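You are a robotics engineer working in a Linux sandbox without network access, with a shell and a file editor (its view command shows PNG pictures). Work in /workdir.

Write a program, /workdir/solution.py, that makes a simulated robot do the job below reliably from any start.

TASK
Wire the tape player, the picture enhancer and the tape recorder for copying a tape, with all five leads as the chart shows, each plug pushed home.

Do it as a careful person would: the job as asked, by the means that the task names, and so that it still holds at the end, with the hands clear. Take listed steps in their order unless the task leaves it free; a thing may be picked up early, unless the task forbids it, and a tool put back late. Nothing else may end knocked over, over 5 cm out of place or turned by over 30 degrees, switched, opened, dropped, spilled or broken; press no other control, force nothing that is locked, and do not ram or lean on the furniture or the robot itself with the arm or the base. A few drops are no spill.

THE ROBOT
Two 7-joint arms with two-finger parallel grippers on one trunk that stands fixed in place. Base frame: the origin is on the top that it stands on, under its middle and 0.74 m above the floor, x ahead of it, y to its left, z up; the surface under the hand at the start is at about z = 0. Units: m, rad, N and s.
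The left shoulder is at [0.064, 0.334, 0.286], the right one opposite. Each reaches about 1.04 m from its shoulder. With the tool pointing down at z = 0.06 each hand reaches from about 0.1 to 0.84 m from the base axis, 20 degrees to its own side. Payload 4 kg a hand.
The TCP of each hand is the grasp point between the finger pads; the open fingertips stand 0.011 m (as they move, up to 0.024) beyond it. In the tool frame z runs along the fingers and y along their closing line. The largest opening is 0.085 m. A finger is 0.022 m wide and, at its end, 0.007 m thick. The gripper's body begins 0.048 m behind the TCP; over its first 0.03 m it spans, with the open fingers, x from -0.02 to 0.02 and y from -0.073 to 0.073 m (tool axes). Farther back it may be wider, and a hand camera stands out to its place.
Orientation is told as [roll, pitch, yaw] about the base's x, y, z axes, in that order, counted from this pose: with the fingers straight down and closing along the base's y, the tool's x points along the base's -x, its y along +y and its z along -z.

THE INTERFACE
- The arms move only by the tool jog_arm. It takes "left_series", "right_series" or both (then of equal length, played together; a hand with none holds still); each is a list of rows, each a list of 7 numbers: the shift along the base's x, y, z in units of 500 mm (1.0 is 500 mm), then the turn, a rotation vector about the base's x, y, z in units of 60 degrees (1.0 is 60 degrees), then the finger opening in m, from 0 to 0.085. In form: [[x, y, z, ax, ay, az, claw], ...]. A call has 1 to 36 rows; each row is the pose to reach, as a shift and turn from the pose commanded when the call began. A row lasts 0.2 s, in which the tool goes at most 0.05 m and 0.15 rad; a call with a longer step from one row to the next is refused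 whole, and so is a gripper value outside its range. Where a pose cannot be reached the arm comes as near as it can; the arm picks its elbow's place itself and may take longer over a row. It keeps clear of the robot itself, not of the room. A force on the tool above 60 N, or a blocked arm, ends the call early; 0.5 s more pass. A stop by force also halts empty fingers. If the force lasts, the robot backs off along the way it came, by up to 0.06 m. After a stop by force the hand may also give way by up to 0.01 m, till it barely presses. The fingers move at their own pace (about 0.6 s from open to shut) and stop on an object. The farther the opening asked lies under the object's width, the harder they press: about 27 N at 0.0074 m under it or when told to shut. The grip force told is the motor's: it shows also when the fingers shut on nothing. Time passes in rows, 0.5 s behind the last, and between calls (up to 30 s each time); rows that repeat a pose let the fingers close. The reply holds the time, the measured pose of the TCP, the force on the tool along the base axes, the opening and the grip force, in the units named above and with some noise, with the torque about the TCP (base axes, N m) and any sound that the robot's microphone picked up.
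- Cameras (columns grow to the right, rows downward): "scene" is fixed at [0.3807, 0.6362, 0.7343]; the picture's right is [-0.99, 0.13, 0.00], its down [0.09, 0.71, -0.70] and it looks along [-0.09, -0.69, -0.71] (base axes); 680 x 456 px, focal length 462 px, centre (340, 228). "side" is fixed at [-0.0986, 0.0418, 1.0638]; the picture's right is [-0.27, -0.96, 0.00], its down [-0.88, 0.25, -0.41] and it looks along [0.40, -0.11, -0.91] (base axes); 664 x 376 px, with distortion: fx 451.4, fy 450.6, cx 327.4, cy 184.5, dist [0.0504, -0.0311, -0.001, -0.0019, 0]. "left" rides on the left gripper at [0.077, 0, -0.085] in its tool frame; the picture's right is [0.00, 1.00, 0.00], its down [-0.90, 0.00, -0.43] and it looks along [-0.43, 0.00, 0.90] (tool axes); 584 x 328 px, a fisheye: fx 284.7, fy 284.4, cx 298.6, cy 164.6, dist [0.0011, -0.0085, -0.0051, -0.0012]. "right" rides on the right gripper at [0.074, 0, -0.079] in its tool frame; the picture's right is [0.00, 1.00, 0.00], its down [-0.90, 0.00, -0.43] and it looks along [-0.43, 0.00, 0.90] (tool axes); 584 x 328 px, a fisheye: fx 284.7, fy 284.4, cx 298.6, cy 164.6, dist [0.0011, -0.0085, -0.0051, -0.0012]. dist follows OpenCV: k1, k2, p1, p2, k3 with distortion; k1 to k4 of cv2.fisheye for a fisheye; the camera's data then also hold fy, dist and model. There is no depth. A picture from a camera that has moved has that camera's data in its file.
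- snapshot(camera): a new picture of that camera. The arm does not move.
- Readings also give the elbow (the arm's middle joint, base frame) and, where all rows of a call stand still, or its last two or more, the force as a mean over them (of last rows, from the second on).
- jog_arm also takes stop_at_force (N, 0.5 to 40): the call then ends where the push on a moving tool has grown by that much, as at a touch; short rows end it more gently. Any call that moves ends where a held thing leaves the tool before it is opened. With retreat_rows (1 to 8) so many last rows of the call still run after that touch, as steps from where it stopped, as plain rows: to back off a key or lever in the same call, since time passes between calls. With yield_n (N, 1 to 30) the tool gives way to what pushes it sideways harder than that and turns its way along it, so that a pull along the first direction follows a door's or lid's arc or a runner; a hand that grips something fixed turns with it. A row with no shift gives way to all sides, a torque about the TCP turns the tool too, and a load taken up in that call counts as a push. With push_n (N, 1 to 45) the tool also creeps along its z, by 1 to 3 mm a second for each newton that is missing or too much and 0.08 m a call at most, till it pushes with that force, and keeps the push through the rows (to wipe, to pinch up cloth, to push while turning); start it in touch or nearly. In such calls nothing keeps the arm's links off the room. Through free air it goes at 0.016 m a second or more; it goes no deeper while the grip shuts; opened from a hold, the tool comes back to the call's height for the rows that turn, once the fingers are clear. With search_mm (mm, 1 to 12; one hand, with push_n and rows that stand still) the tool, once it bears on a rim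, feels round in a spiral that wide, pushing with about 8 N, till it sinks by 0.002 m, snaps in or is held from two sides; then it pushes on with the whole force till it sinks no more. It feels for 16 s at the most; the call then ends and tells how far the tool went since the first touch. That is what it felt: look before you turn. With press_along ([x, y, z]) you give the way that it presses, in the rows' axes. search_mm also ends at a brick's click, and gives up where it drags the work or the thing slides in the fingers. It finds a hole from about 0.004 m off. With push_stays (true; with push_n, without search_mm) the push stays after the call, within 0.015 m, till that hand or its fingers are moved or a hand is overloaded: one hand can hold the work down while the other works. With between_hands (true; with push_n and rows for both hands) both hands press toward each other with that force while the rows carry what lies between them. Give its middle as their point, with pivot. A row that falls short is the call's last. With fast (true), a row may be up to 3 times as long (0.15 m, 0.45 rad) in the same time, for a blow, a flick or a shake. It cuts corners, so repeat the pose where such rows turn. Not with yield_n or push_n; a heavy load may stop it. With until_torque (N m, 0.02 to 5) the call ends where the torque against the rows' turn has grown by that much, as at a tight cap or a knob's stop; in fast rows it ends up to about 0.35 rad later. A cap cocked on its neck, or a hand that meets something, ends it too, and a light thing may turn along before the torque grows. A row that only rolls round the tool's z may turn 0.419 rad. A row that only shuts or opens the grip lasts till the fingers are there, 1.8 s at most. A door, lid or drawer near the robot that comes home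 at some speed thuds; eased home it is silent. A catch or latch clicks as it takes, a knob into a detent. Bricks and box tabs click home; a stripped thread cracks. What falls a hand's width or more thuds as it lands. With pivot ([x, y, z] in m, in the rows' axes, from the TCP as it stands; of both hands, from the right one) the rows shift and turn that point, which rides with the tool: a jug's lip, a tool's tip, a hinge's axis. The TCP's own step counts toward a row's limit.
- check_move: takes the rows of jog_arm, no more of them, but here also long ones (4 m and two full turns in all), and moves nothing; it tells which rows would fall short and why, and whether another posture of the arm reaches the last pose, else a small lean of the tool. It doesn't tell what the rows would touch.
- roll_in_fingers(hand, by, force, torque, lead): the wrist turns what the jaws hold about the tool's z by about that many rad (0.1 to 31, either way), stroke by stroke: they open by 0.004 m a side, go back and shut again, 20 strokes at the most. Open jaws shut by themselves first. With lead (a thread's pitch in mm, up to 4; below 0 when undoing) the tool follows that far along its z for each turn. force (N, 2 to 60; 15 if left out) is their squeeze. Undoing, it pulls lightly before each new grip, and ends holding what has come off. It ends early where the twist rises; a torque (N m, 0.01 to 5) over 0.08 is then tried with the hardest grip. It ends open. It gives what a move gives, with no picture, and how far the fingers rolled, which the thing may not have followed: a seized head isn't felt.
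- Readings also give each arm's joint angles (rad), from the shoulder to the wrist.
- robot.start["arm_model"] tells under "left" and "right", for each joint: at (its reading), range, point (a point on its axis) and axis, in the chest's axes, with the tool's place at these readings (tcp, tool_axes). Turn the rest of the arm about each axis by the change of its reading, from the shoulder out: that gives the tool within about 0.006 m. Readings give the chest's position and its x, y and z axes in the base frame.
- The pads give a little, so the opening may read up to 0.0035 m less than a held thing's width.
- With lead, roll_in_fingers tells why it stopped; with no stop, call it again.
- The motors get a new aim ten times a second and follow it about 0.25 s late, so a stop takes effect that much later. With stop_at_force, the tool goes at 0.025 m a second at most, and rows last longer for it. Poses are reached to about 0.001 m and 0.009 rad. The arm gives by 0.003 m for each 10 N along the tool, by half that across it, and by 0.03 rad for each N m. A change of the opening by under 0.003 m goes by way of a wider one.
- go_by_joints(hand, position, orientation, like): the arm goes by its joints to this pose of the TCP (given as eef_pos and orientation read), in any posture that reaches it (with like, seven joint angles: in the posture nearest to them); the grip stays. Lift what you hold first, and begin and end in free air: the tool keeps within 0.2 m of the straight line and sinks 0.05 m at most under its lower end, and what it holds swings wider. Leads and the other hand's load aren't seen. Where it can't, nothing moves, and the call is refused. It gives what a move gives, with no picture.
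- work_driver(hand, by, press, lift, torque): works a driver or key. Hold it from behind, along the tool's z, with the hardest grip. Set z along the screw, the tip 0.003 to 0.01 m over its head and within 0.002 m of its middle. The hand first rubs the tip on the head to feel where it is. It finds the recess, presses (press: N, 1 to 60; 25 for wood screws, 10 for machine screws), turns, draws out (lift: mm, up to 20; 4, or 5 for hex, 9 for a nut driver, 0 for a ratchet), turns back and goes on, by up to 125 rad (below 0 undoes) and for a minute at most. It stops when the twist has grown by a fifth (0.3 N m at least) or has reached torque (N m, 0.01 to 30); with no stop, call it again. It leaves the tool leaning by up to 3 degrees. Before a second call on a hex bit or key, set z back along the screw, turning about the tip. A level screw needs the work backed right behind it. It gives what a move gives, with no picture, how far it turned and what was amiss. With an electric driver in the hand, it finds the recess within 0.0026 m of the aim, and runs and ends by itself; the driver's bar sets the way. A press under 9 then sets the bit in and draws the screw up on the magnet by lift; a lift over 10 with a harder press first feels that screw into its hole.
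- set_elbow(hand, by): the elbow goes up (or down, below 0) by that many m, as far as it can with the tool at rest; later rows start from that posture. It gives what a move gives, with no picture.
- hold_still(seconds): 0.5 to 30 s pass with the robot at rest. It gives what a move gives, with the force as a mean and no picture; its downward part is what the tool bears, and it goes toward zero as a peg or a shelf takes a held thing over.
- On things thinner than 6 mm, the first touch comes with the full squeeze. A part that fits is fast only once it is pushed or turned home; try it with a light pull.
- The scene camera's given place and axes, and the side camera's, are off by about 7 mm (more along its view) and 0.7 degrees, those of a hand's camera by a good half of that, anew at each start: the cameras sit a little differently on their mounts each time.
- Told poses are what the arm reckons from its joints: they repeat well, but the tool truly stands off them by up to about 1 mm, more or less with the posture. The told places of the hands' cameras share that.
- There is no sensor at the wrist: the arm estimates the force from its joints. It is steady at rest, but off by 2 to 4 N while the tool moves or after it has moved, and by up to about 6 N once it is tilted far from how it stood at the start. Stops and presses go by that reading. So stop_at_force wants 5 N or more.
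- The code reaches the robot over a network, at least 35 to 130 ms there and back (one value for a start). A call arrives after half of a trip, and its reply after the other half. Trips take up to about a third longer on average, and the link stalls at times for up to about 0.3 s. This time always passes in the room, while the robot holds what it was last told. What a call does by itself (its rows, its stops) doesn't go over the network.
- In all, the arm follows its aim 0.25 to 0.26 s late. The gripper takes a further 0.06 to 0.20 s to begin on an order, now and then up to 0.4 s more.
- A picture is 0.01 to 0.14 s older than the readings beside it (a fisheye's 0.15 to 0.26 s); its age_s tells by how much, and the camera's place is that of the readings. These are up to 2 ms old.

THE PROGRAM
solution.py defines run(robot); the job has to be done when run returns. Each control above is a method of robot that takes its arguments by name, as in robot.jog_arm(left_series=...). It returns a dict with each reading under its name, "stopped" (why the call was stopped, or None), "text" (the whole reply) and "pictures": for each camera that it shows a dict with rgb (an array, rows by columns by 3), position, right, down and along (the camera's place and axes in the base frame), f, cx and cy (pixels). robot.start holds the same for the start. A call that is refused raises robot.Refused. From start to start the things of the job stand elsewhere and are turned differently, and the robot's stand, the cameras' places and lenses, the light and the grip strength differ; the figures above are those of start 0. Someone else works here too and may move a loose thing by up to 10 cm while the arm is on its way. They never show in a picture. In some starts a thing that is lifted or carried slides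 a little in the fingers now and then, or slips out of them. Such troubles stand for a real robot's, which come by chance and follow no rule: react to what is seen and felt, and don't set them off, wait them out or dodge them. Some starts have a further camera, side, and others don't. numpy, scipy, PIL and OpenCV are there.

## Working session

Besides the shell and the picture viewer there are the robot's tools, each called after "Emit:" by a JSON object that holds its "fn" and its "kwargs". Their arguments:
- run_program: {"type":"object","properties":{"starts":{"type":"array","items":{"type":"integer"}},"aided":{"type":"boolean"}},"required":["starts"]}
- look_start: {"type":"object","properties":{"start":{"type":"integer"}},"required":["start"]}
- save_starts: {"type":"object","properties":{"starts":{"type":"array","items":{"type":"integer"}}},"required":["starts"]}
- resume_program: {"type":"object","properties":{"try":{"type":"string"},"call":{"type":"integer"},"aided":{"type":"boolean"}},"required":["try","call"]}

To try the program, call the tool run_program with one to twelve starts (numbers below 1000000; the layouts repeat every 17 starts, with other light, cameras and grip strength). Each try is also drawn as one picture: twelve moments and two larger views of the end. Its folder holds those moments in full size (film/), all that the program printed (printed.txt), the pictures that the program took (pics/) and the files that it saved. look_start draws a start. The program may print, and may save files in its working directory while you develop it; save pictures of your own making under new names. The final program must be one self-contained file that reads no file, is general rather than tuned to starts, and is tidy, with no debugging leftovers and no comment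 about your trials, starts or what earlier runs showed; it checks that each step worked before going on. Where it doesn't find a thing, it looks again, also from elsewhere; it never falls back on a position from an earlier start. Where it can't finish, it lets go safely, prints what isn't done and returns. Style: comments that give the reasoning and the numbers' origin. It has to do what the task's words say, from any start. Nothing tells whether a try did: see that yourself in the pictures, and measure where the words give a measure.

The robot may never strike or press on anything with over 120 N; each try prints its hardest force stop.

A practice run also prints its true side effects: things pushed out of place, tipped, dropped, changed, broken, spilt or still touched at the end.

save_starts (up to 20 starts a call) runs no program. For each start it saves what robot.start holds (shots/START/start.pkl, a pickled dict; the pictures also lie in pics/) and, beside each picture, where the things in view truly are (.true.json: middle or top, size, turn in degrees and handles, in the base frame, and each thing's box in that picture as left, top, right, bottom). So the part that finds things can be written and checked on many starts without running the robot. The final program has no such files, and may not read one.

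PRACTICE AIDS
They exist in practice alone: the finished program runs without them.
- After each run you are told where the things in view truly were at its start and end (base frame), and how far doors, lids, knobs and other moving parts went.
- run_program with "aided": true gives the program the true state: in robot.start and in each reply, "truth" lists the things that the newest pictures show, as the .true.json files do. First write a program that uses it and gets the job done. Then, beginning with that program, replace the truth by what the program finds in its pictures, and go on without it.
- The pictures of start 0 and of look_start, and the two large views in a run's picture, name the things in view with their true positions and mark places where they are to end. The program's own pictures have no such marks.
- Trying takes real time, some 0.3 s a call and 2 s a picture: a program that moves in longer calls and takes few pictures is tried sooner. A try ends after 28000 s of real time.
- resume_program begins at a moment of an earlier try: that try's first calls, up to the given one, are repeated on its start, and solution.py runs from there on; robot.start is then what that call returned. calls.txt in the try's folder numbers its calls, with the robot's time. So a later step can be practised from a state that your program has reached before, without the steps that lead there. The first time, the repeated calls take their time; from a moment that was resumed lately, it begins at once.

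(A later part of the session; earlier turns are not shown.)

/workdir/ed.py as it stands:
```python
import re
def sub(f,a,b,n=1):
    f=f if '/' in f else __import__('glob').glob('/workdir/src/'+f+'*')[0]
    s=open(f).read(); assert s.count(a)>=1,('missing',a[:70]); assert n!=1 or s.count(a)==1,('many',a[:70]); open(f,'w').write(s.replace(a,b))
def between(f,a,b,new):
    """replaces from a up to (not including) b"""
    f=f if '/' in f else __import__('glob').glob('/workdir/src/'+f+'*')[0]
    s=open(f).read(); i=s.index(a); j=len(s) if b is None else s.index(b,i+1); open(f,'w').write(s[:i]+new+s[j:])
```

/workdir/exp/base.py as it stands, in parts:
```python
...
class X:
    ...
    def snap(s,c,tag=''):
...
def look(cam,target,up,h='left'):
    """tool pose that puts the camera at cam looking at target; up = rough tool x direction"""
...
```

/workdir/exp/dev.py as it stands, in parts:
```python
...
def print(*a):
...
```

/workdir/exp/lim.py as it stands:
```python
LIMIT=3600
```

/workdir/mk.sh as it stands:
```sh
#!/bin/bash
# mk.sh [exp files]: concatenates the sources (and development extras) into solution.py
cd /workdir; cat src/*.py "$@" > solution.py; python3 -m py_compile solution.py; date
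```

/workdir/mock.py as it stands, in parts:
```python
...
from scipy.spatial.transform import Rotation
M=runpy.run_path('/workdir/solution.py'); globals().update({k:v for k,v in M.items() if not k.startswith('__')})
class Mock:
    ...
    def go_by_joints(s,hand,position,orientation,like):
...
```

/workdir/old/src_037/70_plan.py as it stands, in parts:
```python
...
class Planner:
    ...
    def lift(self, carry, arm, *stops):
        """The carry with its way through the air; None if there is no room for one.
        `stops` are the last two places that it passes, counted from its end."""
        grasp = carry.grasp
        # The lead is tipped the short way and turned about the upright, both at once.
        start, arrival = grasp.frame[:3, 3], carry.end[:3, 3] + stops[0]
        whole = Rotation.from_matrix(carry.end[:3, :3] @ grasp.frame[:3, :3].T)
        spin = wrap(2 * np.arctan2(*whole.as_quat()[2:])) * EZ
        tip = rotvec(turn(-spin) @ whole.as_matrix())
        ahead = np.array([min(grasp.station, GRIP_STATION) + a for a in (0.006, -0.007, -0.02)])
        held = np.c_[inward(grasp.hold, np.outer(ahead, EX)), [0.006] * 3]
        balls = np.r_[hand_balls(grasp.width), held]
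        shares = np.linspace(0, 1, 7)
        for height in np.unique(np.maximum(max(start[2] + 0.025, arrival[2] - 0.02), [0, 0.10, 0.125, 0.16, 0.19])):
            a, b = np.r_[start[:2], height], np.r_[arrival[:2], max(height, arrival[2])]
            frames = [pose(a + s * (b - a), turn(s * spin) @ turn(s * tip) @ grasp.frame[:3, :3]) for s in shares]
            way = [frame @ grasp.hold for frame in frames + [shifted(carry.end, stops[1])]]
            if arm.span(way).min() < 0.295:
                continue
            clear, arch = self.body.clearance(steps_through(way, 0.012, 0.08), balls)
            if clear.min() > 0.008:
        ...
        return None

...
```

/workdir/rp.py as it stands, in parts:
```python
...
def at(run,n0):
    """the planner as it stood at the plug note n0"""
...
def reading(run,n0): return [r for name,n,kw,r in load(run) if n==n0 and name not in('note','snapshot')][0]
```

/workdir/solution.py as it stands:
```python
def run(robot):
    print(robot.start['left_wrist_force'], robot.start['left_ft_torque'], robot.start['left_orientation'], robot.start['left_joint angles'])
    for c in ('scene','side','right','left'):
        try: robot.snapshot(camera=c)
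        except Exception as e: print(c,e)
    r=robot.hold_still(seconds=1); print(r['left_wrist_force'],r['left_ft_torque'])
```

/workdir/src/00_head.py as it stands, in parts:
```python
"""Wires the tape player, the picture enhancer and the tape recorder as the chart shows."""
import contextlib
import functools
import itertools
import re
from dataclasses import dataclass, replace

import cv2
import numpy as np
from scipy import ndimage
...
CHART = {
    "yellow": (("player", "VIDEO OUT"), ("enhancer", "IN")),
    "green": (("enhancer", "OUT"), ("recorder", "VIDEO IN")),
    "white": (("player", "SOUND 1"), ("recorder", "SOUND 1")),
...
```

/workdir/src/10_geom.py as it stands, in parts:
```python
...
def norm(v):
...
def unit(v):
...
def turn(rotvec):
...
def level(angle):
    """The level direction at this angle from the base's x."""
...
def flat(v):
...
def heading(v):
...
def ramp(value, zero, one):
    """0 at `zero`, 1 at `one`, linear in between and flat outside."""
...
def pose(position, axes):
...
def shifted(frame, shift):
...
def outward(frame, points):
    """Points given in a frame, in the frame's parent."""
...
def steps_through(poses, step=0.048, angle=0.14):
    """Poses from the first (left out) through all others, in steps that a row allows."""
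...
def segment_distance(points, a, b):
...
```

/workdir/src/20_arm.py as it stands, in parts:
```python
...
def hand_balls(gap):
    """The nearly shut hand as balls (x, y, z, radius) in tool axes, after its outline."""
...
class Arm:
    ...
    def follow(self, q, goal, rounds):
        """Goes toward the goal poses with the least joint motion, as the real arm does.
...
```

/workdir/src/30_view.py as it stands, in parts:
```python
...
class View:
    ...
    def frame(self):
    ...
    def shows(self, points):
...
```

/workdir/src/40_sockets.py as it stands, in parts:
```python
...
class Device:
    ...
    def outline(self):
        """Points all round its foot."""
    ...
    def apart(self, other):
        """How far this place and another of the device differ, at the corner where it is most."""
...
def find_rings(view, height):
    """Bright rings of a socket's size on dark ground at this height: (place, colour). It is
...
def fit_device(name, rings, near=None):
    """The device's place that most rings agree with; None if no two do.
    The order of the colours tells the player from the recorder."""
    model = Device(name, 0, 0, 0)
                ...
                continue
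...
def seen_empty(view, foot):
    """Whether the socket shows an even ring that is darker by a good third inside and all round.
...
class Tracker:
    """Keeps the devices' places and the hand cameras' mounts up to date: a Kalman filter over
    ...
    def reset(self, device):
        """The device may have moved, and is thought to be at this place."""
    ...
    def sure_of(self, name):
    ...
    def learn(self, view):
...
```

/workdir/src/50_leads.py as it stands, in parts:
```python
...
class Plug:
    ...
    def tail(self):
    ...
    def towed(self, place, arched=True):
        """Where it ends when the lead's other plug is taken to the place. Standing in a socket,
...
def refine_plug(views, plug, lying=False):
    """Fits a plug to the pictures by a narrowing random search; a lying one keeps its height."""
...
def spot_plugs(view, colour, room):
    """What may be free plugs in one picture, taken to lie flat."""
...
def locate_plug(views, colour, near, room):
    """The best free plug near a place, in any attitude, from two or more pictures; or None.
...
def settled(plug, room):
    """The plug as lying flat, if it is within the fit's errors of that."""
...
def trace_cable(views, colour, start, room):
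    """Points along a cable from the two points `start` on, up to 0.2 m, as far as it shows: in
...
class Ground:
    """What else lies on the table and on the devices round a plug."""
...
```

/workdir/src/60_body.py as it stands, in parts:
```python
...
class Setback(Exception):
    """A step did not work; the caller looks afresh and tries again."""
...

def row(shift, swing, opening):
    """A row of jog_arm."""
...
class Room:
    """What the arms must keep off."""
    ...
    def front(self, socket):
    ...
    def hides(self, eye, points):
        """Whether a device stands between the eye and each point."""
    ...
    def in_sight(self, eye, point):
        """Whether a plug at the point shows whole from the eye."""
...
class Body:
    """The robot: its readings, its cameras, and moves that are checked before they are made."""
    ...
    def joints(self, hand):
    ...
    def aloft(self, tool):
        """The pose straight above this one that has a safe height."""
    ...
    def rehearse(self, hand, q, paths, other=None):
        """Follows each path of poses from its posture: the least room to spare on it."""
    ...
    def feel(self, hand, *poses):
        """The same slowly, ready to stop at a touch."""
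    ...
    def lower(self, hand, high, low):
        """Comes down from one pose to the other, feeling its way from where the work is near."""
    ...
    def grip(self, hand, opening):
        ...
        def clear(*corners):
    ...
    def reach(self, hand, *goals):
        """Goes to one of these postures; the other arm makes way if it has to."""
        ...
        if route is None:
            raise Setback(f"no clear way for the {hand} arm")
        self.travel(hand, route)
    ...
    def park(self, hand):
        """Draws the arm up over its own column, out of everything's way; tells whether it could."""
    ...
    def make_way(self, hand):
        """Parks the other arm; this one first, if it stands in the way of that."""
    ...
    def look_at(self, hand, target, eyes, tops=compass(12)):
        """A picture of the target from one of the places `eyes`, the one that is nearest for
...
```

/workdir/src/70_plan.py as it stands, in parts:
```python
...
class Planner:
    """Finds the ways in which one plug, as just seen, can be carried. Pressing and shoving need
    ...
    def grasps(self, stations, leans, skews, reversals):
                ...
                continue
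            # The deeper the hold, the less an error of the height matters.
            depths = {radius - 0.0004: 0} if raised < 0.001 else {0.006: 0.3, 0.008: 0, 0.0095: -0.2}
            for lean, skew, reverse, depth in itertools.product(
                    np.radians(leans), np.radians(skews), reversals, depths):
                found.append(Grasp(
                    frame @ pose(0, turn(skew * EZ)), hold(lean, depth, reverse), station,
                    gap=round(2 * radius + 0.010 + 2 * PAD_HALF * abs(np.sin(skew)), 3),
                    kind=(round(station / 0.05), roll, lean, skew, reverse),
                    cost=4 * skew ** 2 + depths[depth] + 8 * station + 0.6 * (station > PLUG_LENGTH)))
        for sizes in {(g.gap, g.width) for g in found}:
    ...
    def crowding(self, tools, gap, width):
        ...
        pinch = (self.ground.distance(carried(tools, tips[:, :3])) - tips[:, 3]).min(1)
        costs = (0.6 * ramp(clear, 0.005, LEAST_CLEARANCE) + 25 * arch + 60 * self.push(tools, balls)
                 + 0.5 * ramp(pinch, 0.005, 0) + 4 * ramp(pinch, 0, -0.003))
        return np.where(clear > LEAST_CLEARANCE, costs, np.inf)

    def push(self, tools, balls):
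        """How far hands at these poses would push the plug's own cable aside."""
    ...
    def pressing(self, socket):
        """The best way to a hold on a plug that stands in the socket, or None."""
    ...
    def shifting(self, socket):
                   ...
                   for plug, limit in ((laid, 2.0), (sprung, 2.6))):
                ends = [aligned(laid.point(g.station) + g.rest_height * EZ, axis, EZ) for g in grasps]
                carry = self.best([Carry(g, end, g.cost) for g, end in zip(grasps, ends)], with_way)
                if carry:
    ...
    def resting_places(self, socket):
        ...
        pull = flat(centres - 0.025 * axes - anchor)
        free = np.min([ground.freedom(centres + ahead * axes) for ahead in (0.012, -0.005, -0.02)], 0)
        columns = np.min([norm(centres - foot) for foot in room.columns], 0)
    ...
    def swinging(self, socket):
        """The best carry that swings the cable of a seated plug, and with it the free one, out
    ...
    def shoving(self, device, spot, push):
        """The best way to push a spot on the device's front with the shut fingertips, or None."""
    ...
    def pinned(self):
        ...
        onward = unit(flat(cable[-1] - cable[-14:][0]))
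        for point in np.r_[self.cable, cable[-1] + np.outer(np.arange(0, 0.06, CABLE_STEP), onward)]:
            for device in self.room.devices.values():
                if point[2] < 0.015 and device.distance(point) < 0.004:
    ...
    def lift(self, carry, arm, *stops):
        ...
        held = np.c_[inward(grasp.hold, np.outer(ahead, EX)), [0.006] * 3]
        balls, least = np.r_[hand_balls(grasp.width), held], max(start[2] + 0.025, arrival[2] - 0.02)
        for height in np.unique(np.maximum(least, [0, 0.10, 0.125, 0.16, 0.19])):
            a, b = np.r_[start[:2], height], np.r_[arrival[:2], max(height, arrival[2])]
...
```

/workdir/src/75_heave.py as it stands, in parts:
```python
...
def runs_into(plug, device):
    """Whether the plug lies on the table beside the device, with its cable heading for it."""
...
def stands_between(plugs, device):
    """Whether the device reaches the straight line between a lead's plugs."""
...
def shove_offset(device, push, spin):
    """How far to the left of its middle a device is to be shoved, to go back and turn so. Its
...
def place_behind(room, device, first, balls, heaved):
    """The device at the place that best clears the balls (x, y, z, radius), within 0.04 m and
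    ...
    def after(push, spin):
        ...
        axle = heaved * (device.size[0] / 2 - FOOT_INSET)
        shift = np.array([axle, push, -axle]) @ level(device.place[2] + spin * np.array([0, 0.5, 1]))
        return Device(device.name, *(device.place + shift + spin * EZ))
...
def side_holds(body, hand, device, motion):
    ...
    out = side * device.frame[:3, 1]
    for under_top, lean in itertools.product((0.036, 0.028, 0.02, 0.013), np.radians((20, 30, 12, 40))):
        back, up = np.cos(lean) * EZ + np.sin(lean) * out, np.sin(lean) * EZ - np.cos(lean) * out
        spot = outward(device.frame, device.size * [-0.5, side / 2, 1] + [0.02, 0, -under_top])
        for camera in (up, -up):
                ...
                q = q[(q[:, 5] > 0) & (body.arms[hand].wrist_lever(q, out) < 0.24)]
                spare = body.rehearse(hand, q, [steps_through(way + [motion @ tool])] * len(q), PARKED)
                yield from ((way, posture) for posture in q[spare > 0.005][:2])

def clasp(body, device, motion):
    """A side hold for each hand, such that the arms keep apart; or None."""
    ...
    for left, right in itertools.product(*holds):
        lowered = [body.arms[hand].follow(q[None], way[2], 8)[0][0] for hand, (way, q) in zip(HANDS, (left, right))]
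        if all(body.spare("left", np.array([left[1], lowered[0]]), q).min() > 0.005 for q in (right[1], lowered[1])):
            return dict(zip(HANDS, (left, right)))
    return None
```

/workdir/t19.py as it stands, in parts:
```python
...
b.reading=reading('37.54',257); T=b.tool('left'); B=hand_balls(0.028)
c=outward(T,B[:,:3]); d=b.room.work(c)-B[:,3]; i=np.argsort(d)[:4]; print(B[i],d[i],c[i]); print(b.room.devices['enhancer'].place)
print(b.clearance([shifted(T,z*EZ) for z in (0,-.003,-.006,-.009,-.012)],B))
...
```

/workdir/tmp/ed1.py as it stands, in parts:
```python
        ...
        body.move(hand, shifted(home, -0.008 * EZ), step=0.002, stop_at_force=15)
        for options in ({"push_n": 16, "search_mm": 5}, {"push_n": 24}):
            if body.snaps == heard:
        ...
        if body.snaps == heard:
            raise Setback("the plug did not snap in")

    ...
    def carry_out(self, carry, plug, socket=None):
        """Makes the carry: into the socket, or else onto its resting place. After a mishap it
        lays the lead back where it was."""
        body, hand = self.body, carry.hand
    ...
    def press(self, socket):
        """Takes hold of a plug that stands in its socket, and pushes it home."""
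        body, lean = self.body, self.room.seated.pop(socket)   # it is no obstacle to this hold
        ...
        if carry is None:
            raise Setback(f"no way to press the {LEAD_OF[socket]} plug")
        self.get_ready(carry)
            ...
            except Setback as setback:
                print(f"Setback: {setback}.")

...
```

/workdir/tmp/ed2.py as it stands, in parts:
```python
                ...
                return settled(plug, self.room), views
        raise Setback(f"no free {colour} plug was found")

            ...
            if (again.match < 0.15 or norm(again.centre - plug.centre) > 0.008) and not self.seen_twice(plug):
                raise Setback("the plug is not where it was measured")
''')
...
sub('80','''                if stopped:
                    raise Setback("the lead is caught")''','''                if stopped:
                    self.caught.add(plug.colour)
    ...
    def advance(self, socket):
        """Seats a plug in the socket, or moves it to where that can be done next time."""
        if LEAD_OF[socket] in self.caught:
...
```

```bash
cd /workdir && cat > tmp/e.py <<'E'
import sys; sys.path.insert(0,'/workdir')
from ed import *
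sub('70','''            # The deeper the hold, the less an error of the height matters.
            depths = {radius - 0.0004: 0} if raised < 0.001 else {0.006: 0.3, 0.008: 0, 0.0095: -0.2}
''','''            depths = {radius - 0.0004: 0}
            if raised > 0.001:   # the deeper the hold, the less an error of the height matters
                depths = {0.006: 0.3, 0.008: 0, 0.0095: -0.2}
            dangling = 8 * station + 0.6 * (station > PLUG_LENGTH)
''')
sub('70','8 * station + 0.6 * (station > PLUG_LENGTH)))','dangling))')
sub('70','''        costs = (0.6 * ramp(clear, 0.005, LEAST_CLEARANCE) + 25 * arch + 60 * self.push(tools, balls)
''','''        costs = (0.6 * ramp(clear, 0.005, LEAST_CLEARANCE)
                 + 25 * arch + 60 * self.push(tools, balls)
''')
sub('70','''g.rest_height * EZ, axis, EZ) for g in grasps]''','''g.rest_height * EZ, axis, EZ)
                        for g in grasps]''')
sub('70','centres + ahead * axes) for ahead in','centres + on * axes) for on in')
sub('70','''        for point in np.r_[self.cable, cable[-1] + np.outer(np.arange(0, 0.06, CABLE_STEP), onward)]:
''','''        unseen = cable[-1] + np.outer(np.arange(0, 0.06, CABLE_STEP), onward)
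        for point in np.r_[self.cable, unseen]:
''')
sub('70','''        balls, least = np.r_[hand_balls(grasp.width), held], max(start[2] + 0.025, arrival[2] - 0.02)
''','''        balls = np.r_[hand_balls(grasp.width), held]
        least = max(start[2] + 0.025, arrival[2] - 0.02)
''')
sub('75','''        shift = np.array([axle, push, -axle]) @ level(''','''        shift = [axle, push, -axle] @ level(''')
sub('75','''    for under_top, lean in itertools.product((0.036, 0.028, 0.02, 0.013), np.radians((20, 30, 12, 40))):
''','''    for under_top, lean in itertools.product((0.036, 0.028, 0.02, 0.013),
                                             np.radians((20, 30, 12, 40))):
''')
sub('75','''                spare = body.rehearse(hand, q, [steps_through(way + [motion @ tool])] * len(q), PARKED)
''','''                path = steps_through(way + [motion @ tool])
                spare = body.rehearse(hand, q, [path] * len(q), PARKED)
''')
between('75','        lowered = [body','            return dict(zip','''        high_and_low = [np.array([q, body.arms[hand].follow(q[None], way[2], 8)[0][0]])
                        for hand, (way, q) in zip(HANDS, (left, right))]
        if all(body.spare("left", high_and_low[0], q).min() > 0.005 for q in high_and_low[1]):
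''')
sub('00','''"""Wires the tape player, the picture enhancer and the tape recorder as the chart shows."""
''','''"""Wires the tape player, the picture enhancer and the tape recorder as the chart shows.

The hand cameras find the devices by their rows of coloured socket rings, and each plug by its
colour and outline. One hand picks the plug up, stands it on its pin and pushes it into its socket
until it is heard to snap. A plug that can't be taken so is first laid somewhere better, and a
device that stands on a cable is set back a little. After any mishap the program looks afresh and
tries again; at the end it looks at every socket and draws both arms up.
"""
''')
E
python3 tmp/e.py; cat > src/80_job.py <<'E'


# ---------------------------------------------------------------------------------------------
# The job
# ---------------------------------------------------------------------------------------------

# From the middle of the row outward: so no finished lead hangs over a socket that is still
# empty, and the hand, which ends up on the outer side, meets no standing plug.
ORDER = [("player", "VIDEO OUT"), ("enhancer", "IN"),
         ("recorder", "VIDEO IN"), ("enhancer", "OUT"),
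         ("player", "SOUND 2"), ("recorder", "SOUND 1"),
         ("player", "SOUND 1"), ("recorder", "SOUND 2"),
         ("player", "PAUSE"), ("recorder", "PAUSE")]
# Where to look for a plug, the likeliest first: so far ahead of the enhancer's middle, and so
# far aside toward the socket's end of the lead. One picture covers about 0.5 by 0.3 m well.
SEARCH = [(-0.17, 0.2), (-0.17, -0.2), (-0.1, 0.42), (-0.1, -0.42), (0, 0.12), (0, -0.12),
          (-0.3, 0.1), (-0.3, 0.5), (-0.3, -0.5), (0.03, 0.4), (0.03, -0.4)]
MOST_TRIES = 14        # for each socket
MOST_DEVICE_MOVES = 8
MOST_TIME = 5000       # s; a try at a socket takes about a minute
TUG = 11               # N; a free lead pulls with under 1 N, but the reading drifts by up to 6
SHUT = 0.0008          # a gap under this holds nothing: a 4 mm cable, less what the pads give


class Job:
    def __init__(self, robot):
        self.body, self.room = Body(robot), None
        self.first_places, self.left_at = {}, {}          # of the devices
        self.device_moves = 0
        self.sighted = {colour: [] for colour in CHART}   # free plugs, roughly, as last seen
        self.missed = np.zeros(3)                         # where a plug last seemed to be gone
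        self.tries, self.setbacks = dict.fromkeys(ORDER, 0), dict.fromkeys(ORDER, 0)
        # Sockets that need attention, because their plug ...
        self.caught = []        # ... may have its cable under a device
        self.hemmed = set()     # ... could not be got at
        self.unsure = set()     # ... may or may not stand in them
        self.loose = []         # ... may have popped, the likeliest first
        self.strained = set()   # ... was tugged at: it creeps up by 4 mm before it pops

    # Looking

    def find_devices(self):
        body, views = self.body, list(self.body.first_views)
        for hand in HANDS:
            body.grip(hand, READY_GAP)
        for pan in (0.3, -0.6, 0.3, None):
            devices = {name: fit_device(name, [r for v in views for r in find_rings(v, size[2])])
                       for name, (size, _) in DEVICES.items()}
            if all(devices.values()):
                break
            if pan is None:
                raise Setback("not all three devices were found")
            for hand in HANDS:   # back and up from where they start, the hands meet nothing
                tool = body.tool(hand)
                goal = pose(tool[:3, 3] + [-0.035, 0, 0.02], turn(pan * EX) @ tool[:3, :3])
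                body.jog(hand, steps_through([tool, goal, goal]))
                views.append(body.view(hand))
        self.room = body.room = Room(devices, [flat(arm.points[0]) for arm in body.arms.values()])
        body.tracker = Tracker(body.cameras, devices)
        for view in views:
            body.tracker.learn(view)

    def note_plugs(self, view, colours):
        for colour in colours:
            for plug in spot_plugs(view, colour, self.room):
                same = [p for p in self.sighted[colour] if norm(p.centre - plug.centre) < 0.03]
                self.forget(plug, 0.03)
                self.sighted[colour].append(max(same + [plug], key=lambda p: p.match))

    def forget(self, plug, within=0.05):
        self.sighted[plug.colour] = [p for p in self.sighted[plug.colour]
                                     if norm(p.centre - plug.centre) > within]

    def survey(self, ahead, aside, colours):
        """Looks down on a part of the table, counted from the middle of the enhancer."""
        target = self.room.devices["enhancer"].frame[:3, 3] + [ahead, aside, 0]
        eyes = [np.array([x, target[1] - share * aside, z])
                for share in (0, 0.2) for z in (0.38, 0.44)
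                for x in np.clip(target[0] + np.array([-0.04, 0.04]), 0.22, 0.4)]
        view = self.body.look_at("left" if aside > 0 else "right", target, eyes, (EX, -EX))
        if view:
            self.note_plugs(view, colours)

    def close_view(self, guess, sides):
        """A picture of the plug from as near as can be, and from about one of two angles
        (degrees) round its axis; or None."""
        along, target = level(heading(guess.axis)), guess.point(0.03)
        others = (sides[0] + 12, sides[1] - 12, sides[0] - 15, sides[1] + 15)
        for distances, hand, angles in itertools.product(
                ((0.2, 0.25, 0.3), (0.35, 0.4)), hands_for(target + 0.15 * along), (sides, others)):
            for distance in distances:
                eyes = [target + distance * unit(turn(angle * along) @ EZ + slant * along)
                        for angle in np.radians(angles) for slant in (-0.3, 0, 0.3)]
                eyes = [eye for eye in eyes if self.room.in_sight(eye, guess.centre)]
                view = self.body.look_at(hand, target, eyes)
                if view:
                    return view
        return None

    def close_views(self, guess):
        """Two pictures from either side of the plug: a cable shows its height only across it."""
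        first = self.close_view(guess, (-20, 20))
        if first is None:
            return []
        sight, across = first.eye - guess.point(0.03), np.cross(level(heading(guess.axis)), EZ)
        side = np.degrees(np.arctan2(sight @ across, sight[2]))
        second = self.close_view(guess, (side - 40, side + 40))
        return [first, second] if second else [first]

    def find_plug(self, socket):
        """A free plug of the socket's lead, measured from close by, with the pictures. If both
        are free it takes the one at the socket's end of the lead."""
        colour, free = LEAD_OF[socket], 2 - (PARTNER[socket] in self.room.seated)
        here, there = self.room.socket(socket)[1], self.room.socket(PARTNER[socket])[1]
        side, checked = np.sign(here - there), []
        parts = [(ahead, aside * side) for ahead, aside in SEARCH]

        def credit(plug):
            return plug.match - 0.15 * sum(norm(plug.centre - place) < 0.04 for place in checked)

        def fitness(plug):
            aside = np.clip(plug.centre[1] - (here + there) / 2, -0.3, 0.3)
            return side * (0.03 * plug.axis[1] + 0.3 * aside)

        for _ in range(25):
            # The more of the table has been searched, the poorer a guess is worth a close look.
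            early = len(parts) > 7
            least = 0.42 if early else LEAST_MATCH if parts else 0.6 * LEAST_MATCH
            likely = [p for p in self.sighted[colour] if credit(p) > least]
            guess = max(likely, default=None, key=lambda p: min(credit(p), 0.5) + fitness(p))
            if guess is None or (early and len(likely) < free and fitness(guess) < 0):
                if not parts:
                    break
                self.survey(*parts.pop(0), [colour])
                continue
            self.forget(guess)
            checked.append(guess.centre)
            views = self.close_views(guess)
            plug = locate_plug(views, colour, guess.centre, self.room) if len(views) == 2 else None
            if plug is None:
                for view in views:
                    self.note_plugs(view, [colour])
                continue
            self.forget(plug)
            self.sighted[colour].append(replace(plug, match=0.8))
            seen_across = abs(plug.axis @ unit(views[0].eye - views[1].eye)) < 0.75
            if seen_across and norm(plug.centre - guess.centre) < 0.08:
                return settled(plug, self.room), views
        raise Setback(f"no free {colour} plug was found")

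    def study(self, socket):
        """A planner for the socket's plug, from new pictures."""
        plug, views = self.find_plug(socket)
        return Planner(self.body, plug, trace_cable(views, plug.colour, plug.tail, self.room),
                       Ground(views, plug, self.room), whim=min(0.3 * self.setbacks[socket], 1.5))

    def follow_cable(self, colour, cable):
        """The cable traced on as far as it can be seen, and the last pictures of it."""
        body, views = self.body, []
        while len(cable) * CABLE_STEP < CABLE_LENGTH[colour]:
            target, views = cable[-1] + 0.04 * unit(cable[-1] - cable[-2]), []
            near, far = hands_for(target)
            for slant in ((-0.5, 0), (0, 0.4), (0, -0.4)):
                eyes = [target + distance * unit([slant[0] + nearer, slant[1], 1])
                        for distance in (0.24, 0.3, 0.36) for nearer in (0, -0.2)]
                views.append(body.look_at(near, target, eyes) or body.look_at(far, target, eyes))
            views = [view for view in views if view]
            if len(views) < 2:
                raise Setback(f"the {colour} cable is out of sight")
            more = trace_cable(views, colour, cable[-2:], self.room)
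            cable = np.r_[cable, more[1:]]
            if len(more) * CABLE_STEP < 0.15:   # it ended within these pictures
                break
        return cable[:int(CABLE_LENGTH[colour] / CABLE_STEP)], views

    def look_down(self, sockets):
        """Pictures of the sockets from up to three sides, one at a time."""
        for slant in ((-0.3, 0), (-0.1, 0.35), (-0.6, -0.3)):
            target = np.mean([self.room.socket(socket) for socket in sockets], 0)
            near, far = hands_for(target)
            eyes = [target + distance * unit([*slant, 1]) for distance in (0.26, 0.3, 0.34)]
            view = (self.body.look_at(near, target, eyes, (EX, -EX))
                    or self.body.look_at(far, target, eyes))
            if view:
                yield view

    def measure(self, guess):
        """Finds a device anew that may have moved."""
        self.body.tracker.reset(guess)
        for _ in self.look_down([(guess.name, label) for label in guess.sockets]):
            if self.body.tracker.sure_of(guess.name):
                self.left_at[guess.name] = self.room.devices[guess.name]
                return
        raise Setback(f"the {guess.name} is not where it was thought to be")

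    def review(self):
        """Looks at the unsure sockets of one device. Where no hole shows, a plug stands."""
        room, name = self.room, min(self.unsure)[0]
        covered = [socket for socket in self.unsure if socket[0] == name]
        self.unsure -= set(covered)
        for view in self.look_down(covered):
            for socket in [s for s in covered if seen_empty(view, room.socket(s))]:
                covered.remove(socket)
                if socket in room.seated:
                    del room.seated[socket]
                    self.strained |= {PARTNER[socket]} & set(room.seated)
            if not covered or (self.all_snapped() and set(covered) <= set(room.seated)):
                return
        for socket in set(covered) - set(room.seated):
            self.note_standing(socket)

    def note_standing(self, socket):
        self.room.seated[socket] = self.room.front(socket)
        self.loose.insert(0, socket)

    def all_snapped(self):
        return self.body.snaps - self.body.pops >= len(self.room.seated)

    # Handling leads

    def get_ready(self, carry):
        """Brings the hand aloft over the lead, in a posture that lasts through the carry."""
        body, hand = self.body, carry.hand

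        def hindered():
            return body.rehearse(hand, body.joints(hand)[None], [carry.path])[0] < -0.003

        body.shunned.append((hand, carry.posture))   # unless all goes well
        if body.rehearse(hand, carry.posture[None], [carry.path])[0] < 0.003:
            body.make_way(hand)
        body.reach(hand, carry.posture)
        if hindered():
            body.park(OTHER[hand])
        if hindered():
            body.go_by_joints(hand, body.route(hand, [carry.posture]))
        if hindered():
            raise Setback(f"the {hand} arm has no room for the carry")
        body.shunned.clear()

    def take(self, carry, plug):
        body, hand, grasp = self.body, carry.hand, carry.grasp
        body.opening[hand] = grasp.gap
        body.lower(hand, *carry.way_in[:2])
        if grasp.station < BARREL_LENGTH and self.has_gone(plug, body.view(hand)):
            raise Setback("the plug is not where it was measured")
        # A cable is so thin that the fingertips have to graze what it lies on.
        deeper = 0.001 * (grasp.station > BARREL_LENGTH)
        body.feel(hand, shifted(grasp.tool, -deeper * grasp.frame[:3, 2]))
        body.grip(hand, 0.0)
        self.check_hold(carry)

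    def has_gone(self, plug, view):
        """Whether the plug was moved while the arm was on its way. If it was missed at this same
        place before, and yet was found there again, it is only in the hand's shadow."""
        if not view.shows(plug.centre) or self.room.hides(view.eye, plug.tail).any():
            return False
        again = refine_plug([view], plug, lying=True)
        if again.match > LEAST_MATCH / 2 and norm(again.centre - plug.centre) < 0.008:
            return False
        before, self.missed = self.missed, plug.centre
        return norm(plug.centre - before) > 0.004

    def check_hold(self, carry):
        gap = self.body.gap(carry.hand)
        # On the 13 mm barrel, or else on the cable or the sleeve; the pads give a little.
        least, most = (0.0112, 0.015) if carry.grasp.station < BARREL_LENGTH else (SHUT, 0.014)
        if not least < gap < most:
            raise Setback(f"the fingers are {1000 * gap:.1f} mm apart, which is no proper hold")

    def push_home(self, carry, socket):
        """Pushes the held plug in until it snaps: straight, then feeling round, then harder."""
        body, hand = self.body, carry.hand
        body.view(hand)   # the rings, from close by, set the socket's place right
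        shift = self.room.socket(socket) + GRIP_STATION * EZ - carry.end[:3, 3]
        if norm(shift) > 0.01:
            raise Setback("the device has moved")
        over, home = shifted(carry.way[-1], shift), shifted(carry.way_out[0], shift)
        body.move(hand, over)
        heard = body.snaps
        # The aim lies deeper by what the arm gives under the push.
        body.move(hand, shifted(home, -0.008 * EZ), step=0.002, stop_at_force=15)
        for options in ({"push_n": 16, "search_mm": 5}, {"push_n": 24}):
            if body.snaps == heard:
                self.check_hold(carry)
                body.jog(hand, [body.tool(hand)] * 2, press_along=[0, 0, -1], **options)
        if body.snaps == heard:
            raise Setback("the plug did not snap in")
        self.bear_down(hand)

    def bear_down(self, hand):
        """After a stop the hand gives way, which draws a plug up to 2 mm back out of its seat."""
        self.body.jog(hand, [self.body.tool(hand)] * 4, press_along=[0, 0, -1], push_n=18)

    def let_go(self, carry):
        self.body.grip(carry.hand, READY_GAP)
        self.body.move(carry.hand, *carry.way_out[1:], step=0.015)

    def carry_out(self, carry, plug, socket=None):
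        """Makes the carry: into the socket, or else onto its resting place. After a mishap it
        lays the lead back where it was."""
        body, hand, seated = self.body, carry.hand, self.room.seated
        self.get_ready(carry)
        try:
            self.take(carry, plug)
            for part in (carry.way[:1], carry.way[1:]):
                stopped = body.move(hand, *part, step=0.02, stop_at_force=TUG)
                self.check_hold(carry)
                if stopped:
                    self.caught += [end for end in CHART[plug.colour] if end not in seated]
                    self.strained |= set(CHART[plug.colour]) & set(seated)
                    raise Setback("the lead is caught")
            if socket:
                self.unsure.add(socket)
                self.push_home(carry, socket)
                self.unsure.remove(socket)
                seated[socket] = -carry.end[:3, 2]
            else:
                body.move(hand, carry.way_out[0], step=0.004, stop_at_force=7)
        except Setback as setback:
            if isinstance(setback, Refusal):
                body.shunned.append((hand, carry.posture))
            if body.gap(hand) < SHUT:
                self.forget(plug)
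            self.lay_back(carry)
            raise
        self.forget(plug)
        self.let_go(carry)

    def lay_back(self, carry):
        """Goes back along the carry with what the fingers hold, lets go and rises."""
        body, hand = self.body, carry.hand
        if body.opening[hand] == 0 and body.gap(hand) > SHUT:
            here, way = body.tool(hand), [carry.grasp.tool, *carry.way, carry.way_out[0]]
            leg = np.argmin([segment_distance(here[:3, 3], a[:3, 3], b[:3, 3])
                             for a, b in zip(way, way[1:])])
            body.jog(hand, steps_through([here, *way[leg:0:-1]], 0.015))
            for _ in range(2):   # the first stop may be only a taut lead going slack
                body.jog(hand, steps_through([body.tool(hand), way[0]], 0.005), stop_at_force=7)
        body.grip(hand, max(READY_GAP, carry.grasp.gap))
        body.jog(hand, steps_through([body.tool(hand), body.aloft(body.tool(hand))], 0.02))

    def press(self, socket):
        """Takes hold of a plug that stands in its socket, and pushes it home."""
        if socket not in self.room.seated:
            return
        body, lean = self.body, self.room.seated.pop(socket)   # it is no obstacle to this hold
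        carry = Planner(body).pressing(socket)
        self.room.seated[socket] = lean
        if carry is None:
            raise Setback(f"no way to press the {LEAD_OF[socket]} plug")
        self.get_ready(carry)
        try:
            body.lower(carry.hand, *carry.way_in[:2])
            body.feel(carry.hand, carry.way_in[2])
            body.grip(carry.hand, 0.0)
            if body.gap(carry.hand) < BARREL_RADIUS:   # something else covered the hole
                del self.room.seated[socket]
            self.check_hold(carry)
            self.bear_down(carry.hand)
        finally:
            self.let_go(carry)

    def swing_out(self, socket):
        """Swings the lead that stands in this socket out onto the table; tells whether it did."""
        seated = Plug(LEAD_OF[socket], self.room.socket(socket) + BARREL_LENGTH / 2 * EZ, -EZ)
        cable, views = self.follow_cable(seated.colour, seated.tail)
        axis = unit(cable[-1] - cable[-2])
        free = Plug(seated.colour, cable[-1] + (PLUG_LENGTH - BARREL_LENGTH / 2) * axis, axis)
        planner = Planner(self.body, free, cable[::-1], Ground(views, free, self.room), whim=0.5)
        carry = planner.swinging(socket)
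        if carry:
            self.carry_out(carry, free)
            self.sighted[free.colour] = []
        return carry is not None

    # Handling devices

    def unpin(self, socket):
        """Lifts a device off the cable of this socket's plug, if one stands on it."""
        planner, colour = self.study(socket), LEAD_OF[socket]
        if not planner.pinned():
            so_far = np.r_[planner.plug.tail[:1], planner.cable]
            planner.cable, _ = self.follow_cable(colour, so_far)
        if planner.pinned():
            self.measure(planner.pinned()[0])
        pinned = planner.pinned()
        # The enhancer is light enough to tip up under a shove.
        if pinned and (pinned[0].name != "enhancer" and self.heave(*pinned) or self.shove(*pinned)):
            self.caught.insert(0, socket)
        elif len(planner.cable) * CABLE_STEP > 0.9 * CABLE_LENGTH[colour]:
            self.caught = [s for s in self.caught if s != PARTNER[socket]]   # all of it was seen

    def make_room(self, plug):
        """Shoves a device back that stands too close to the plug; tells whether it did."""
        balls = np.c_[plug.point([0, 0.02, 0.04]), [0.045] * 3]   # what a skewed hand needs
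        return plug.centre[2] < 0.035 and any(
            self.shove(device, balls) for device in self.room.devices.values()
            if device.distance(plug.centre) < 0.04)

    def put_back(self, device):
        """A cable has dragged the device along, which may have strained the plugs as well."""
        seated, away = set(self.room.seated), device.place - self.first_places[device.name]
        self.left_at[device.name] = device
        for socket in seated & {(device.name, label) for label in device.sockets}:
            self.strained |= seated & {socket, PARTNER[socket]}
        if norm(away[:2]) > 0.035 or abs(away[2]) > 0.33:   # two thirds of what is allowed
            self.shove(device, np.empty((0, 4)))

    def shove(self, device, balls):
        """Shoves the device back, off the balls; tells whether there was a way to do so."""
        goal = place_behind(self.room, device, self.first_places[device.name], balls, heaved=False)
        if goal is None or self.device_moves >= MOST_DEVICE_MOVES:
            return False
        body, move = self.body, goal.place - device.place
        offset = shove_offset(device, norm(move[:2]), move[2])
        spot = device.size * [-0.5, 0, 1] + [0, offset, -0.028]
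        start, end = outward(device.frame, spot), outward(goal.frame, spot)
        # The fingers rub upward, which takes the weight off the front feet.
        carry = Planner(body).shoving(device, start, end - start + 0.014 * EZ)
        if carry is None:
            return False
        self.device_moves += 1
        self.get_ready(carry)
        hand = carry.hand
        try:
            body.grip(hand, 0.0)
            body.lower(hand, *carry.way_in[:2])
            body.feel(hand, carry.way_in[2])
            for _ in range(2):   # the second makes up for what the arm gave in the first
                path = steps_through([body.tool(hand), *carry.way], 0.005)
                body.jog(hand, path, stop_at_force=35)
        finally:
            body.jog(hand, steps_through([body.tool(hand), *carry.way_in[1::-1]], 0.015))
            body.grip(hand, READY_GAP)
        self.measure(goal)
        return True

    def heave(self, device, balls):
        """Lifts the device back, off the balls; tells whether there was a way to do so."""
        goal = place_behind(self.room, device, self.first_places[device.name], balls, heaved=True)
        if goal is None:
            return False
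        body, motion = self.body, goal.frame @ np.linalg.inv(device.frame)
        holds = clasp(body, device, motion)
        if holds is None:
            return False
        self.device_moves += 1
        near, far = hands_for(device.place)
        body.make_way(far)
        for hand in (far, near):
            route = body.route(hand, [holds[hand][1]])
            if route is None:
                raise Setback(f"no clear way for the {hand} arm")
            body.go_by_joints(hand, route)
        try:
            for hand, (way, _) in holds.items():
                body.grip(hand, 0.0)
                body.lower(hand, *way[:2])
                body.feel(hand, way[2])
            body.heave(motion)
        finally:
            for hand, (way, _) in holds.items():
                beside = shifted(body.tool(hand), (way[1] - way[2])[:3, 3])
                body.jog(hand, [beside] * 2 + steps_through([beside, body.aloft(beside)], 0.015))
                body.grip(hand, READY_GAP)
        self.measure(goal)
        return True

    # What to do next

    def advance(self, socket):
        """Seats a plug in the socket, or moves it to where that can be done next time."""
        if socket in self.hemmed and PARTNER[socket] in self.room.seated:
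            self.hemmed.remove(socket)
            if self.swing_out(PARTNER[socket]):
                return
        self.hemmed.add(socket)   # unless all goes well
        planner = self.study(socket)
        plug = planner.plug
        for end in CHART[plug.colour]:
            if norm(plug.point(0) - self.room.socket(end)) < 0.012 and plug.axis[2] < -0.95:
                self.note_standing(end)
                return
        seating = planner.seating(socket)
        # Every fourth try lays the plug elsewhere, in case its place is what makes it fail.
        shifting = planner.shifting(socket) if not seating or self.tries[socket] % 4 == 0 else None
        carry = shifting or seating
        # A hold that is much askew or far along the cable is less sure than a shove.
        if not seating and (not shifting or shifting.cost > 2.6) and self.make_room(plug):
            self.hemmed.remove(socket)
            return
        if carry is None:
            self.body.shunned.clear()
            raise Setback(f"no way to take the {plug.colour} plug where it lies")
        if self.setbacks[socket] % 4:
            self.hemmed.remove(socket)
        self.carry_out(carry, plug, None if shifting else socket)
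        self.hemmed.discard(socket)
        for other in self.sighted[plug.colour]:
            other.centre = other.towed(carry.end[:3, 3], arched=not shifting)
        if shifting:
            centre = outward(carry.end, (carry.grasp.station - BARREL_LENGTH / 2) * EX)
            self.sighted[plug.colour].append(Plug(plug.colour, centre, carry.end[:3, 0], 1.0))

    def hems_mate(self, socket):
        """Whether beginning a long lead at this socket would tow its other plug up to a device."""
        room, colour = self.room, LEAD_OF[socket]
        if CABLE_LENGTH[colour] < 0.4 or PARTNER[socket] in room.seated:
            return False
        moves = [(plug.centre, plug.towed(room.socket(socket)))
                 for plug in self.sighted[colour] if plug.match > 0.35]
        return any(norm(end - start) > 0.03 and device.distance(end) < 0.04
                   for start, end in moves for device in room.devices.values())

    def next_socket(self, left):
        """A socket that gives trouble waits, as other moves may free its lead. So does one whose
        lead is better begun at the other end, and with it those further out on its device."""
        later = [s for s in left if self.hems_mate(s) and not self.hems_mate(PARTNER[s])]

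        def rank(socket):
            waits = any(s[0] == socket[0] and ORDER.index(s) <= ORDER.index(socket) for s in later)
            return ORDER.index(socket) + 0.4 * self.setbacks[socket] + 3.5 * waits

        return min(left, key=rank)

    def look_around(self):
        self.find_devices()
        for ahead, aside in ((-0.12, -0.42), (-0.17, -0.15), (-0.12, 0.42), (-0.17, 0.15)):
            self.survey(ahead, aside, CHART)
        devices, sighted = self.room.devices, self.sighted
        self.first_places = {name: device.place for name, device in devices.items()}
        self.left_at = dict(devices)
        self.caught = [socket for socket in ORDER if any(
            runs_into(plug, devices[socket[0]]) for plug in sighted[LEAD_OF[socket]])]
        self.caught += [socket for socket in ORDER if socket not in self.caught and any(
            stands_between(sighted[LEAD_OF[socket]], device) for device in devices.values())]

    def work(self):
        body, devices, seated = self.body, self.room.devices, self.room.seated
        pops, finished = body.pops, False
        while True:
            left = [s for s in ORDER if s not in seated and self.tries[s] < MOST_TRIES
                    and body.reading["time"] < MOST_TIME]
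            # After a pop, and once at the end, all plugs are checked.
            if body.pops > pops or not (left or finished):
                self.unsure |= set(seated)
                self.loose = list(seated)[::-1]
            pops, finished = body.pops, not left
            # A lead is pressed when it is done, before later ones hang in the hand's way.
            strained = [s for s in self.strained if PARTNER[s] in seated or not left]
            dragged = [d for d in devices.values() if d.apart(self.left_at[d.name]) > 0.012]
            try:
                if self.unsure:
                    self.review()
                elif dragged:
                    self.put_back(dragged[0])
                elif self.loose and not self.all_snapped():
                    self.press(self.loose.pop(0))
                elif strained:
                    self.strained.remove(min(strained))
                    self.press(min(strained))
                elif self.caught and self.device_moves < MOST_DEVICE_MOVES - 2:
                    self.unpin(self.caught.pop(0))
                elif left:
                    socket = self.next_socket(left)
                    self.tries[socket] += 1
                    self.setbacks[socket] += 1   # unless all goes well
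                    self.advance(socket)
                    self.setbacks[socket] -= 1
                else:
                    return
            except Setback as setback:
                print(f"Setback: {setback}.")


def run(robot):
    job = Job(robot)
    try:
        job.look_around()
        job.work()
        for hand in HANDS:
            job.body.make_way(hand)
    except Setback as setback:
        print(f"Stopped: {setback}.")
    undone = [socket for socket in ORDER if job.room is None or socket not in job.room.seated]
    for device, label in undone:
        print(f"Not done: the {LEAD_OF[device, label]} lead is not in the {device}'s {label}.")
    if not undone:
        print("All ten plugs are home.")
E
python3 - <<'E'
from ed import *
sub('60','''def row(shift''','''def hands_for(place):
    """Both hands, the one on the place's side first."""
    return HANDS if place[1] > 0 else HANDS[::-1]


def row(shift''')
E
awk 'length>100 {print FILENAME": "FNR": "$0}' src/*.py; cat mock.py | head -70
```

```text
import sys,runpy,pickle,json,glob,os,numpy as np
from scipy.spatial.transform import Rotation
M=runpy.run_path('/workdir/solution.py'); globals().update({k:v for k,v in M.items() if not k.startswith('__')})
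class Mock:
    class Refused(Exception): pass
    def __init__(s,n):
        s.start=pickle.load(open(f'/workdir/shots/{n}/start.pkl','rb'))
        T={}
        for f in glob.glob(f'/workdir/shots/{n}/pics/*.true.json'):
            for t in json.load(open(f))['things']: T[(t['name'],tuple(t['centre']))]=t
        s.start['truth']=list(T.values())
        s.arms={h:Arm(s.start['arm_model'][h],pose(s.start['chest position'],np.eye(3))) for h in HANDS}
        s.q={h:np.array(s.start[h+'_joint angles']) for h in HANDS}; s.t=0; s.g={h:0.085 for h in HANDS}
    def T(s,h): return s.arms[h].forward(s.q[h][None])[2][0]
    def rd(s):
        r=dict(s.start); r['pictures']={}; r['text']=''; r['time']=s.t
        for h in HANDS:
            T=s.T(h); r[h+'_eef_pos']=T[:3,3].round(4).tolist(); r[h+'_orientation']=Rotation.from_matrix(T[:3,:3]@FINGERS_DOWN).as_euler('xyz').tolist(); r[h+'_joint angles']=s.q[h].tolist(); r[h+'_finger_gap']=max(s.g[h],0.011)
        return r
    def jog_arm(s,**kw):
        for h in HANDS:
            T=s.T(h)
            for row in kw.get(h+'_series',[]):
                s.q[h]=s.arms[h].follow(s.q[h][None],pose(T[:3,3]+np.array(row[:3])*.5,turn(np.array(row[3:6])*np.pi/3)@T[:3,:3]),3)[0][0]; s.t+=0.2; s.g[h]=row[6]
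        s.t+=0.6; return s.rd()
    def go_by_joints(s,hand,position,orientation,like):
        s.t+=0.7+np.abs(s.q[hand]-like).max()*2.8; s.q[hand]=np.array(like); return s.rd()
    def check_move(s,**kw): return {"text":""}
    def hold_still(s,seconds): s.t+=seconds; return s.rd()
    def snapshot(s,camera): return {'pictures':{camera:dict(s.start['pictures'][camera])},'text':'','truth':s.start['truth']}
if __name__=='__main__':
    os.chdir('/workdir/tmp'); run(Mock(int(sys.argv[1])))
```

```bash
cd /workdir && export OMP_NUM_THREADS=1 OPENBLAS_NUM_THREADS=1; cat > t17.py <<'E'
from rp import *
def desc(c): return 'none' if c is None else (c.hand,np.round(np.degrees(c.grasp.kind[1:4])),c.end[:3,3].round(3),round(c.cost,2),c.posture.round(2))
b,P,s,V=at('37.53',181)
t=time.time(); c=P.seating(s); print(desc(c),time.time()-t)
b.shunned.append((c.hand,c.posture))
t=time.time(); c=P.seating(s); print(desc(c),time.time()-t)
t=time.time(); c=P.shifting(s); print(desc(c),time.time()-t)
print(P.pinned())
print([(p.centre,round(p.match,2)) for p in spot_plugs(V[0],'red',b.room)],locate_plug(V,'red',P.plug.centre,b.room))
k=('enhancer','IN'); l=b.room.seated.pop(k); c=Planner(b).pressing(k); print(c.hand,c.cost); b.room.seated[k]=l
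d=b.room.devices['player']; g=place_behind(b.room,d,d.place-[-.03,0,0],np.empty((0,4)),False); print(g.place-d.place)
st=outward(d.frame,d.size*[-.5,0,1]+[0,0,-.028]); c=Planner(b).shoving(d,st,np.array([.02,0,.014])); print(c.hand,c.cost)
print(clasp(b,d,g.frame@np.linalg.inv(d.frame)) is not None)
print(P.swinging(('enhancer','OUT')) is not None)
print([seen_empty(V[0],b.room.socket(k)) for k in ORDER])
E
python3 t17.py; ./mk.sh exp/dev.py exp/lim.py
```

```text
('left', array([ 0., 58., 12.]), array([0.397, 0.229, 0.095]), np.float64(1.87), array([-1.66, -1.39, -1.8 ,  2.35,  2.63, -0.9 ,  1.64])) 1.0752294063568115
('left', array([ 0., 58., 12.]), array([0.397, 0.229, 0.095]), np.float64(2.04), array([ 1.32,  1.02,  0.88,  2.4 ,  0.  ,  0.73, -2.25])) 1.411787509918213
('right', array([ 0., 25.,  0.]), array([0.226, 0.433, 0.008]), np.float64(0.7), array([ 1.27,  0.97, -0.11,  1.01, -0.05,  0.75,  0.31])) 3.0247321128845215
None
[(array([0.2149, 0.4145, 0.0065]), np.float64(0.9))] Plug(colour='red', centre=array([0.2152, 0.4145, 0.0072]), axis=array([-0.0288,  0.9992,  0.0278]), match=np.float64(0.8984720786486624))
right 1.4361541619409413
[ 0.012   0.0004 -0.0698]
right 1.0137638511233134
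True
True
[np.False_, np.False_, np.False_, np.False_, np.False_, np.False_, np.False_, np.False_, np.False_, np.False_]
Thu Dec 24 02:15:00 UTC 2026
```

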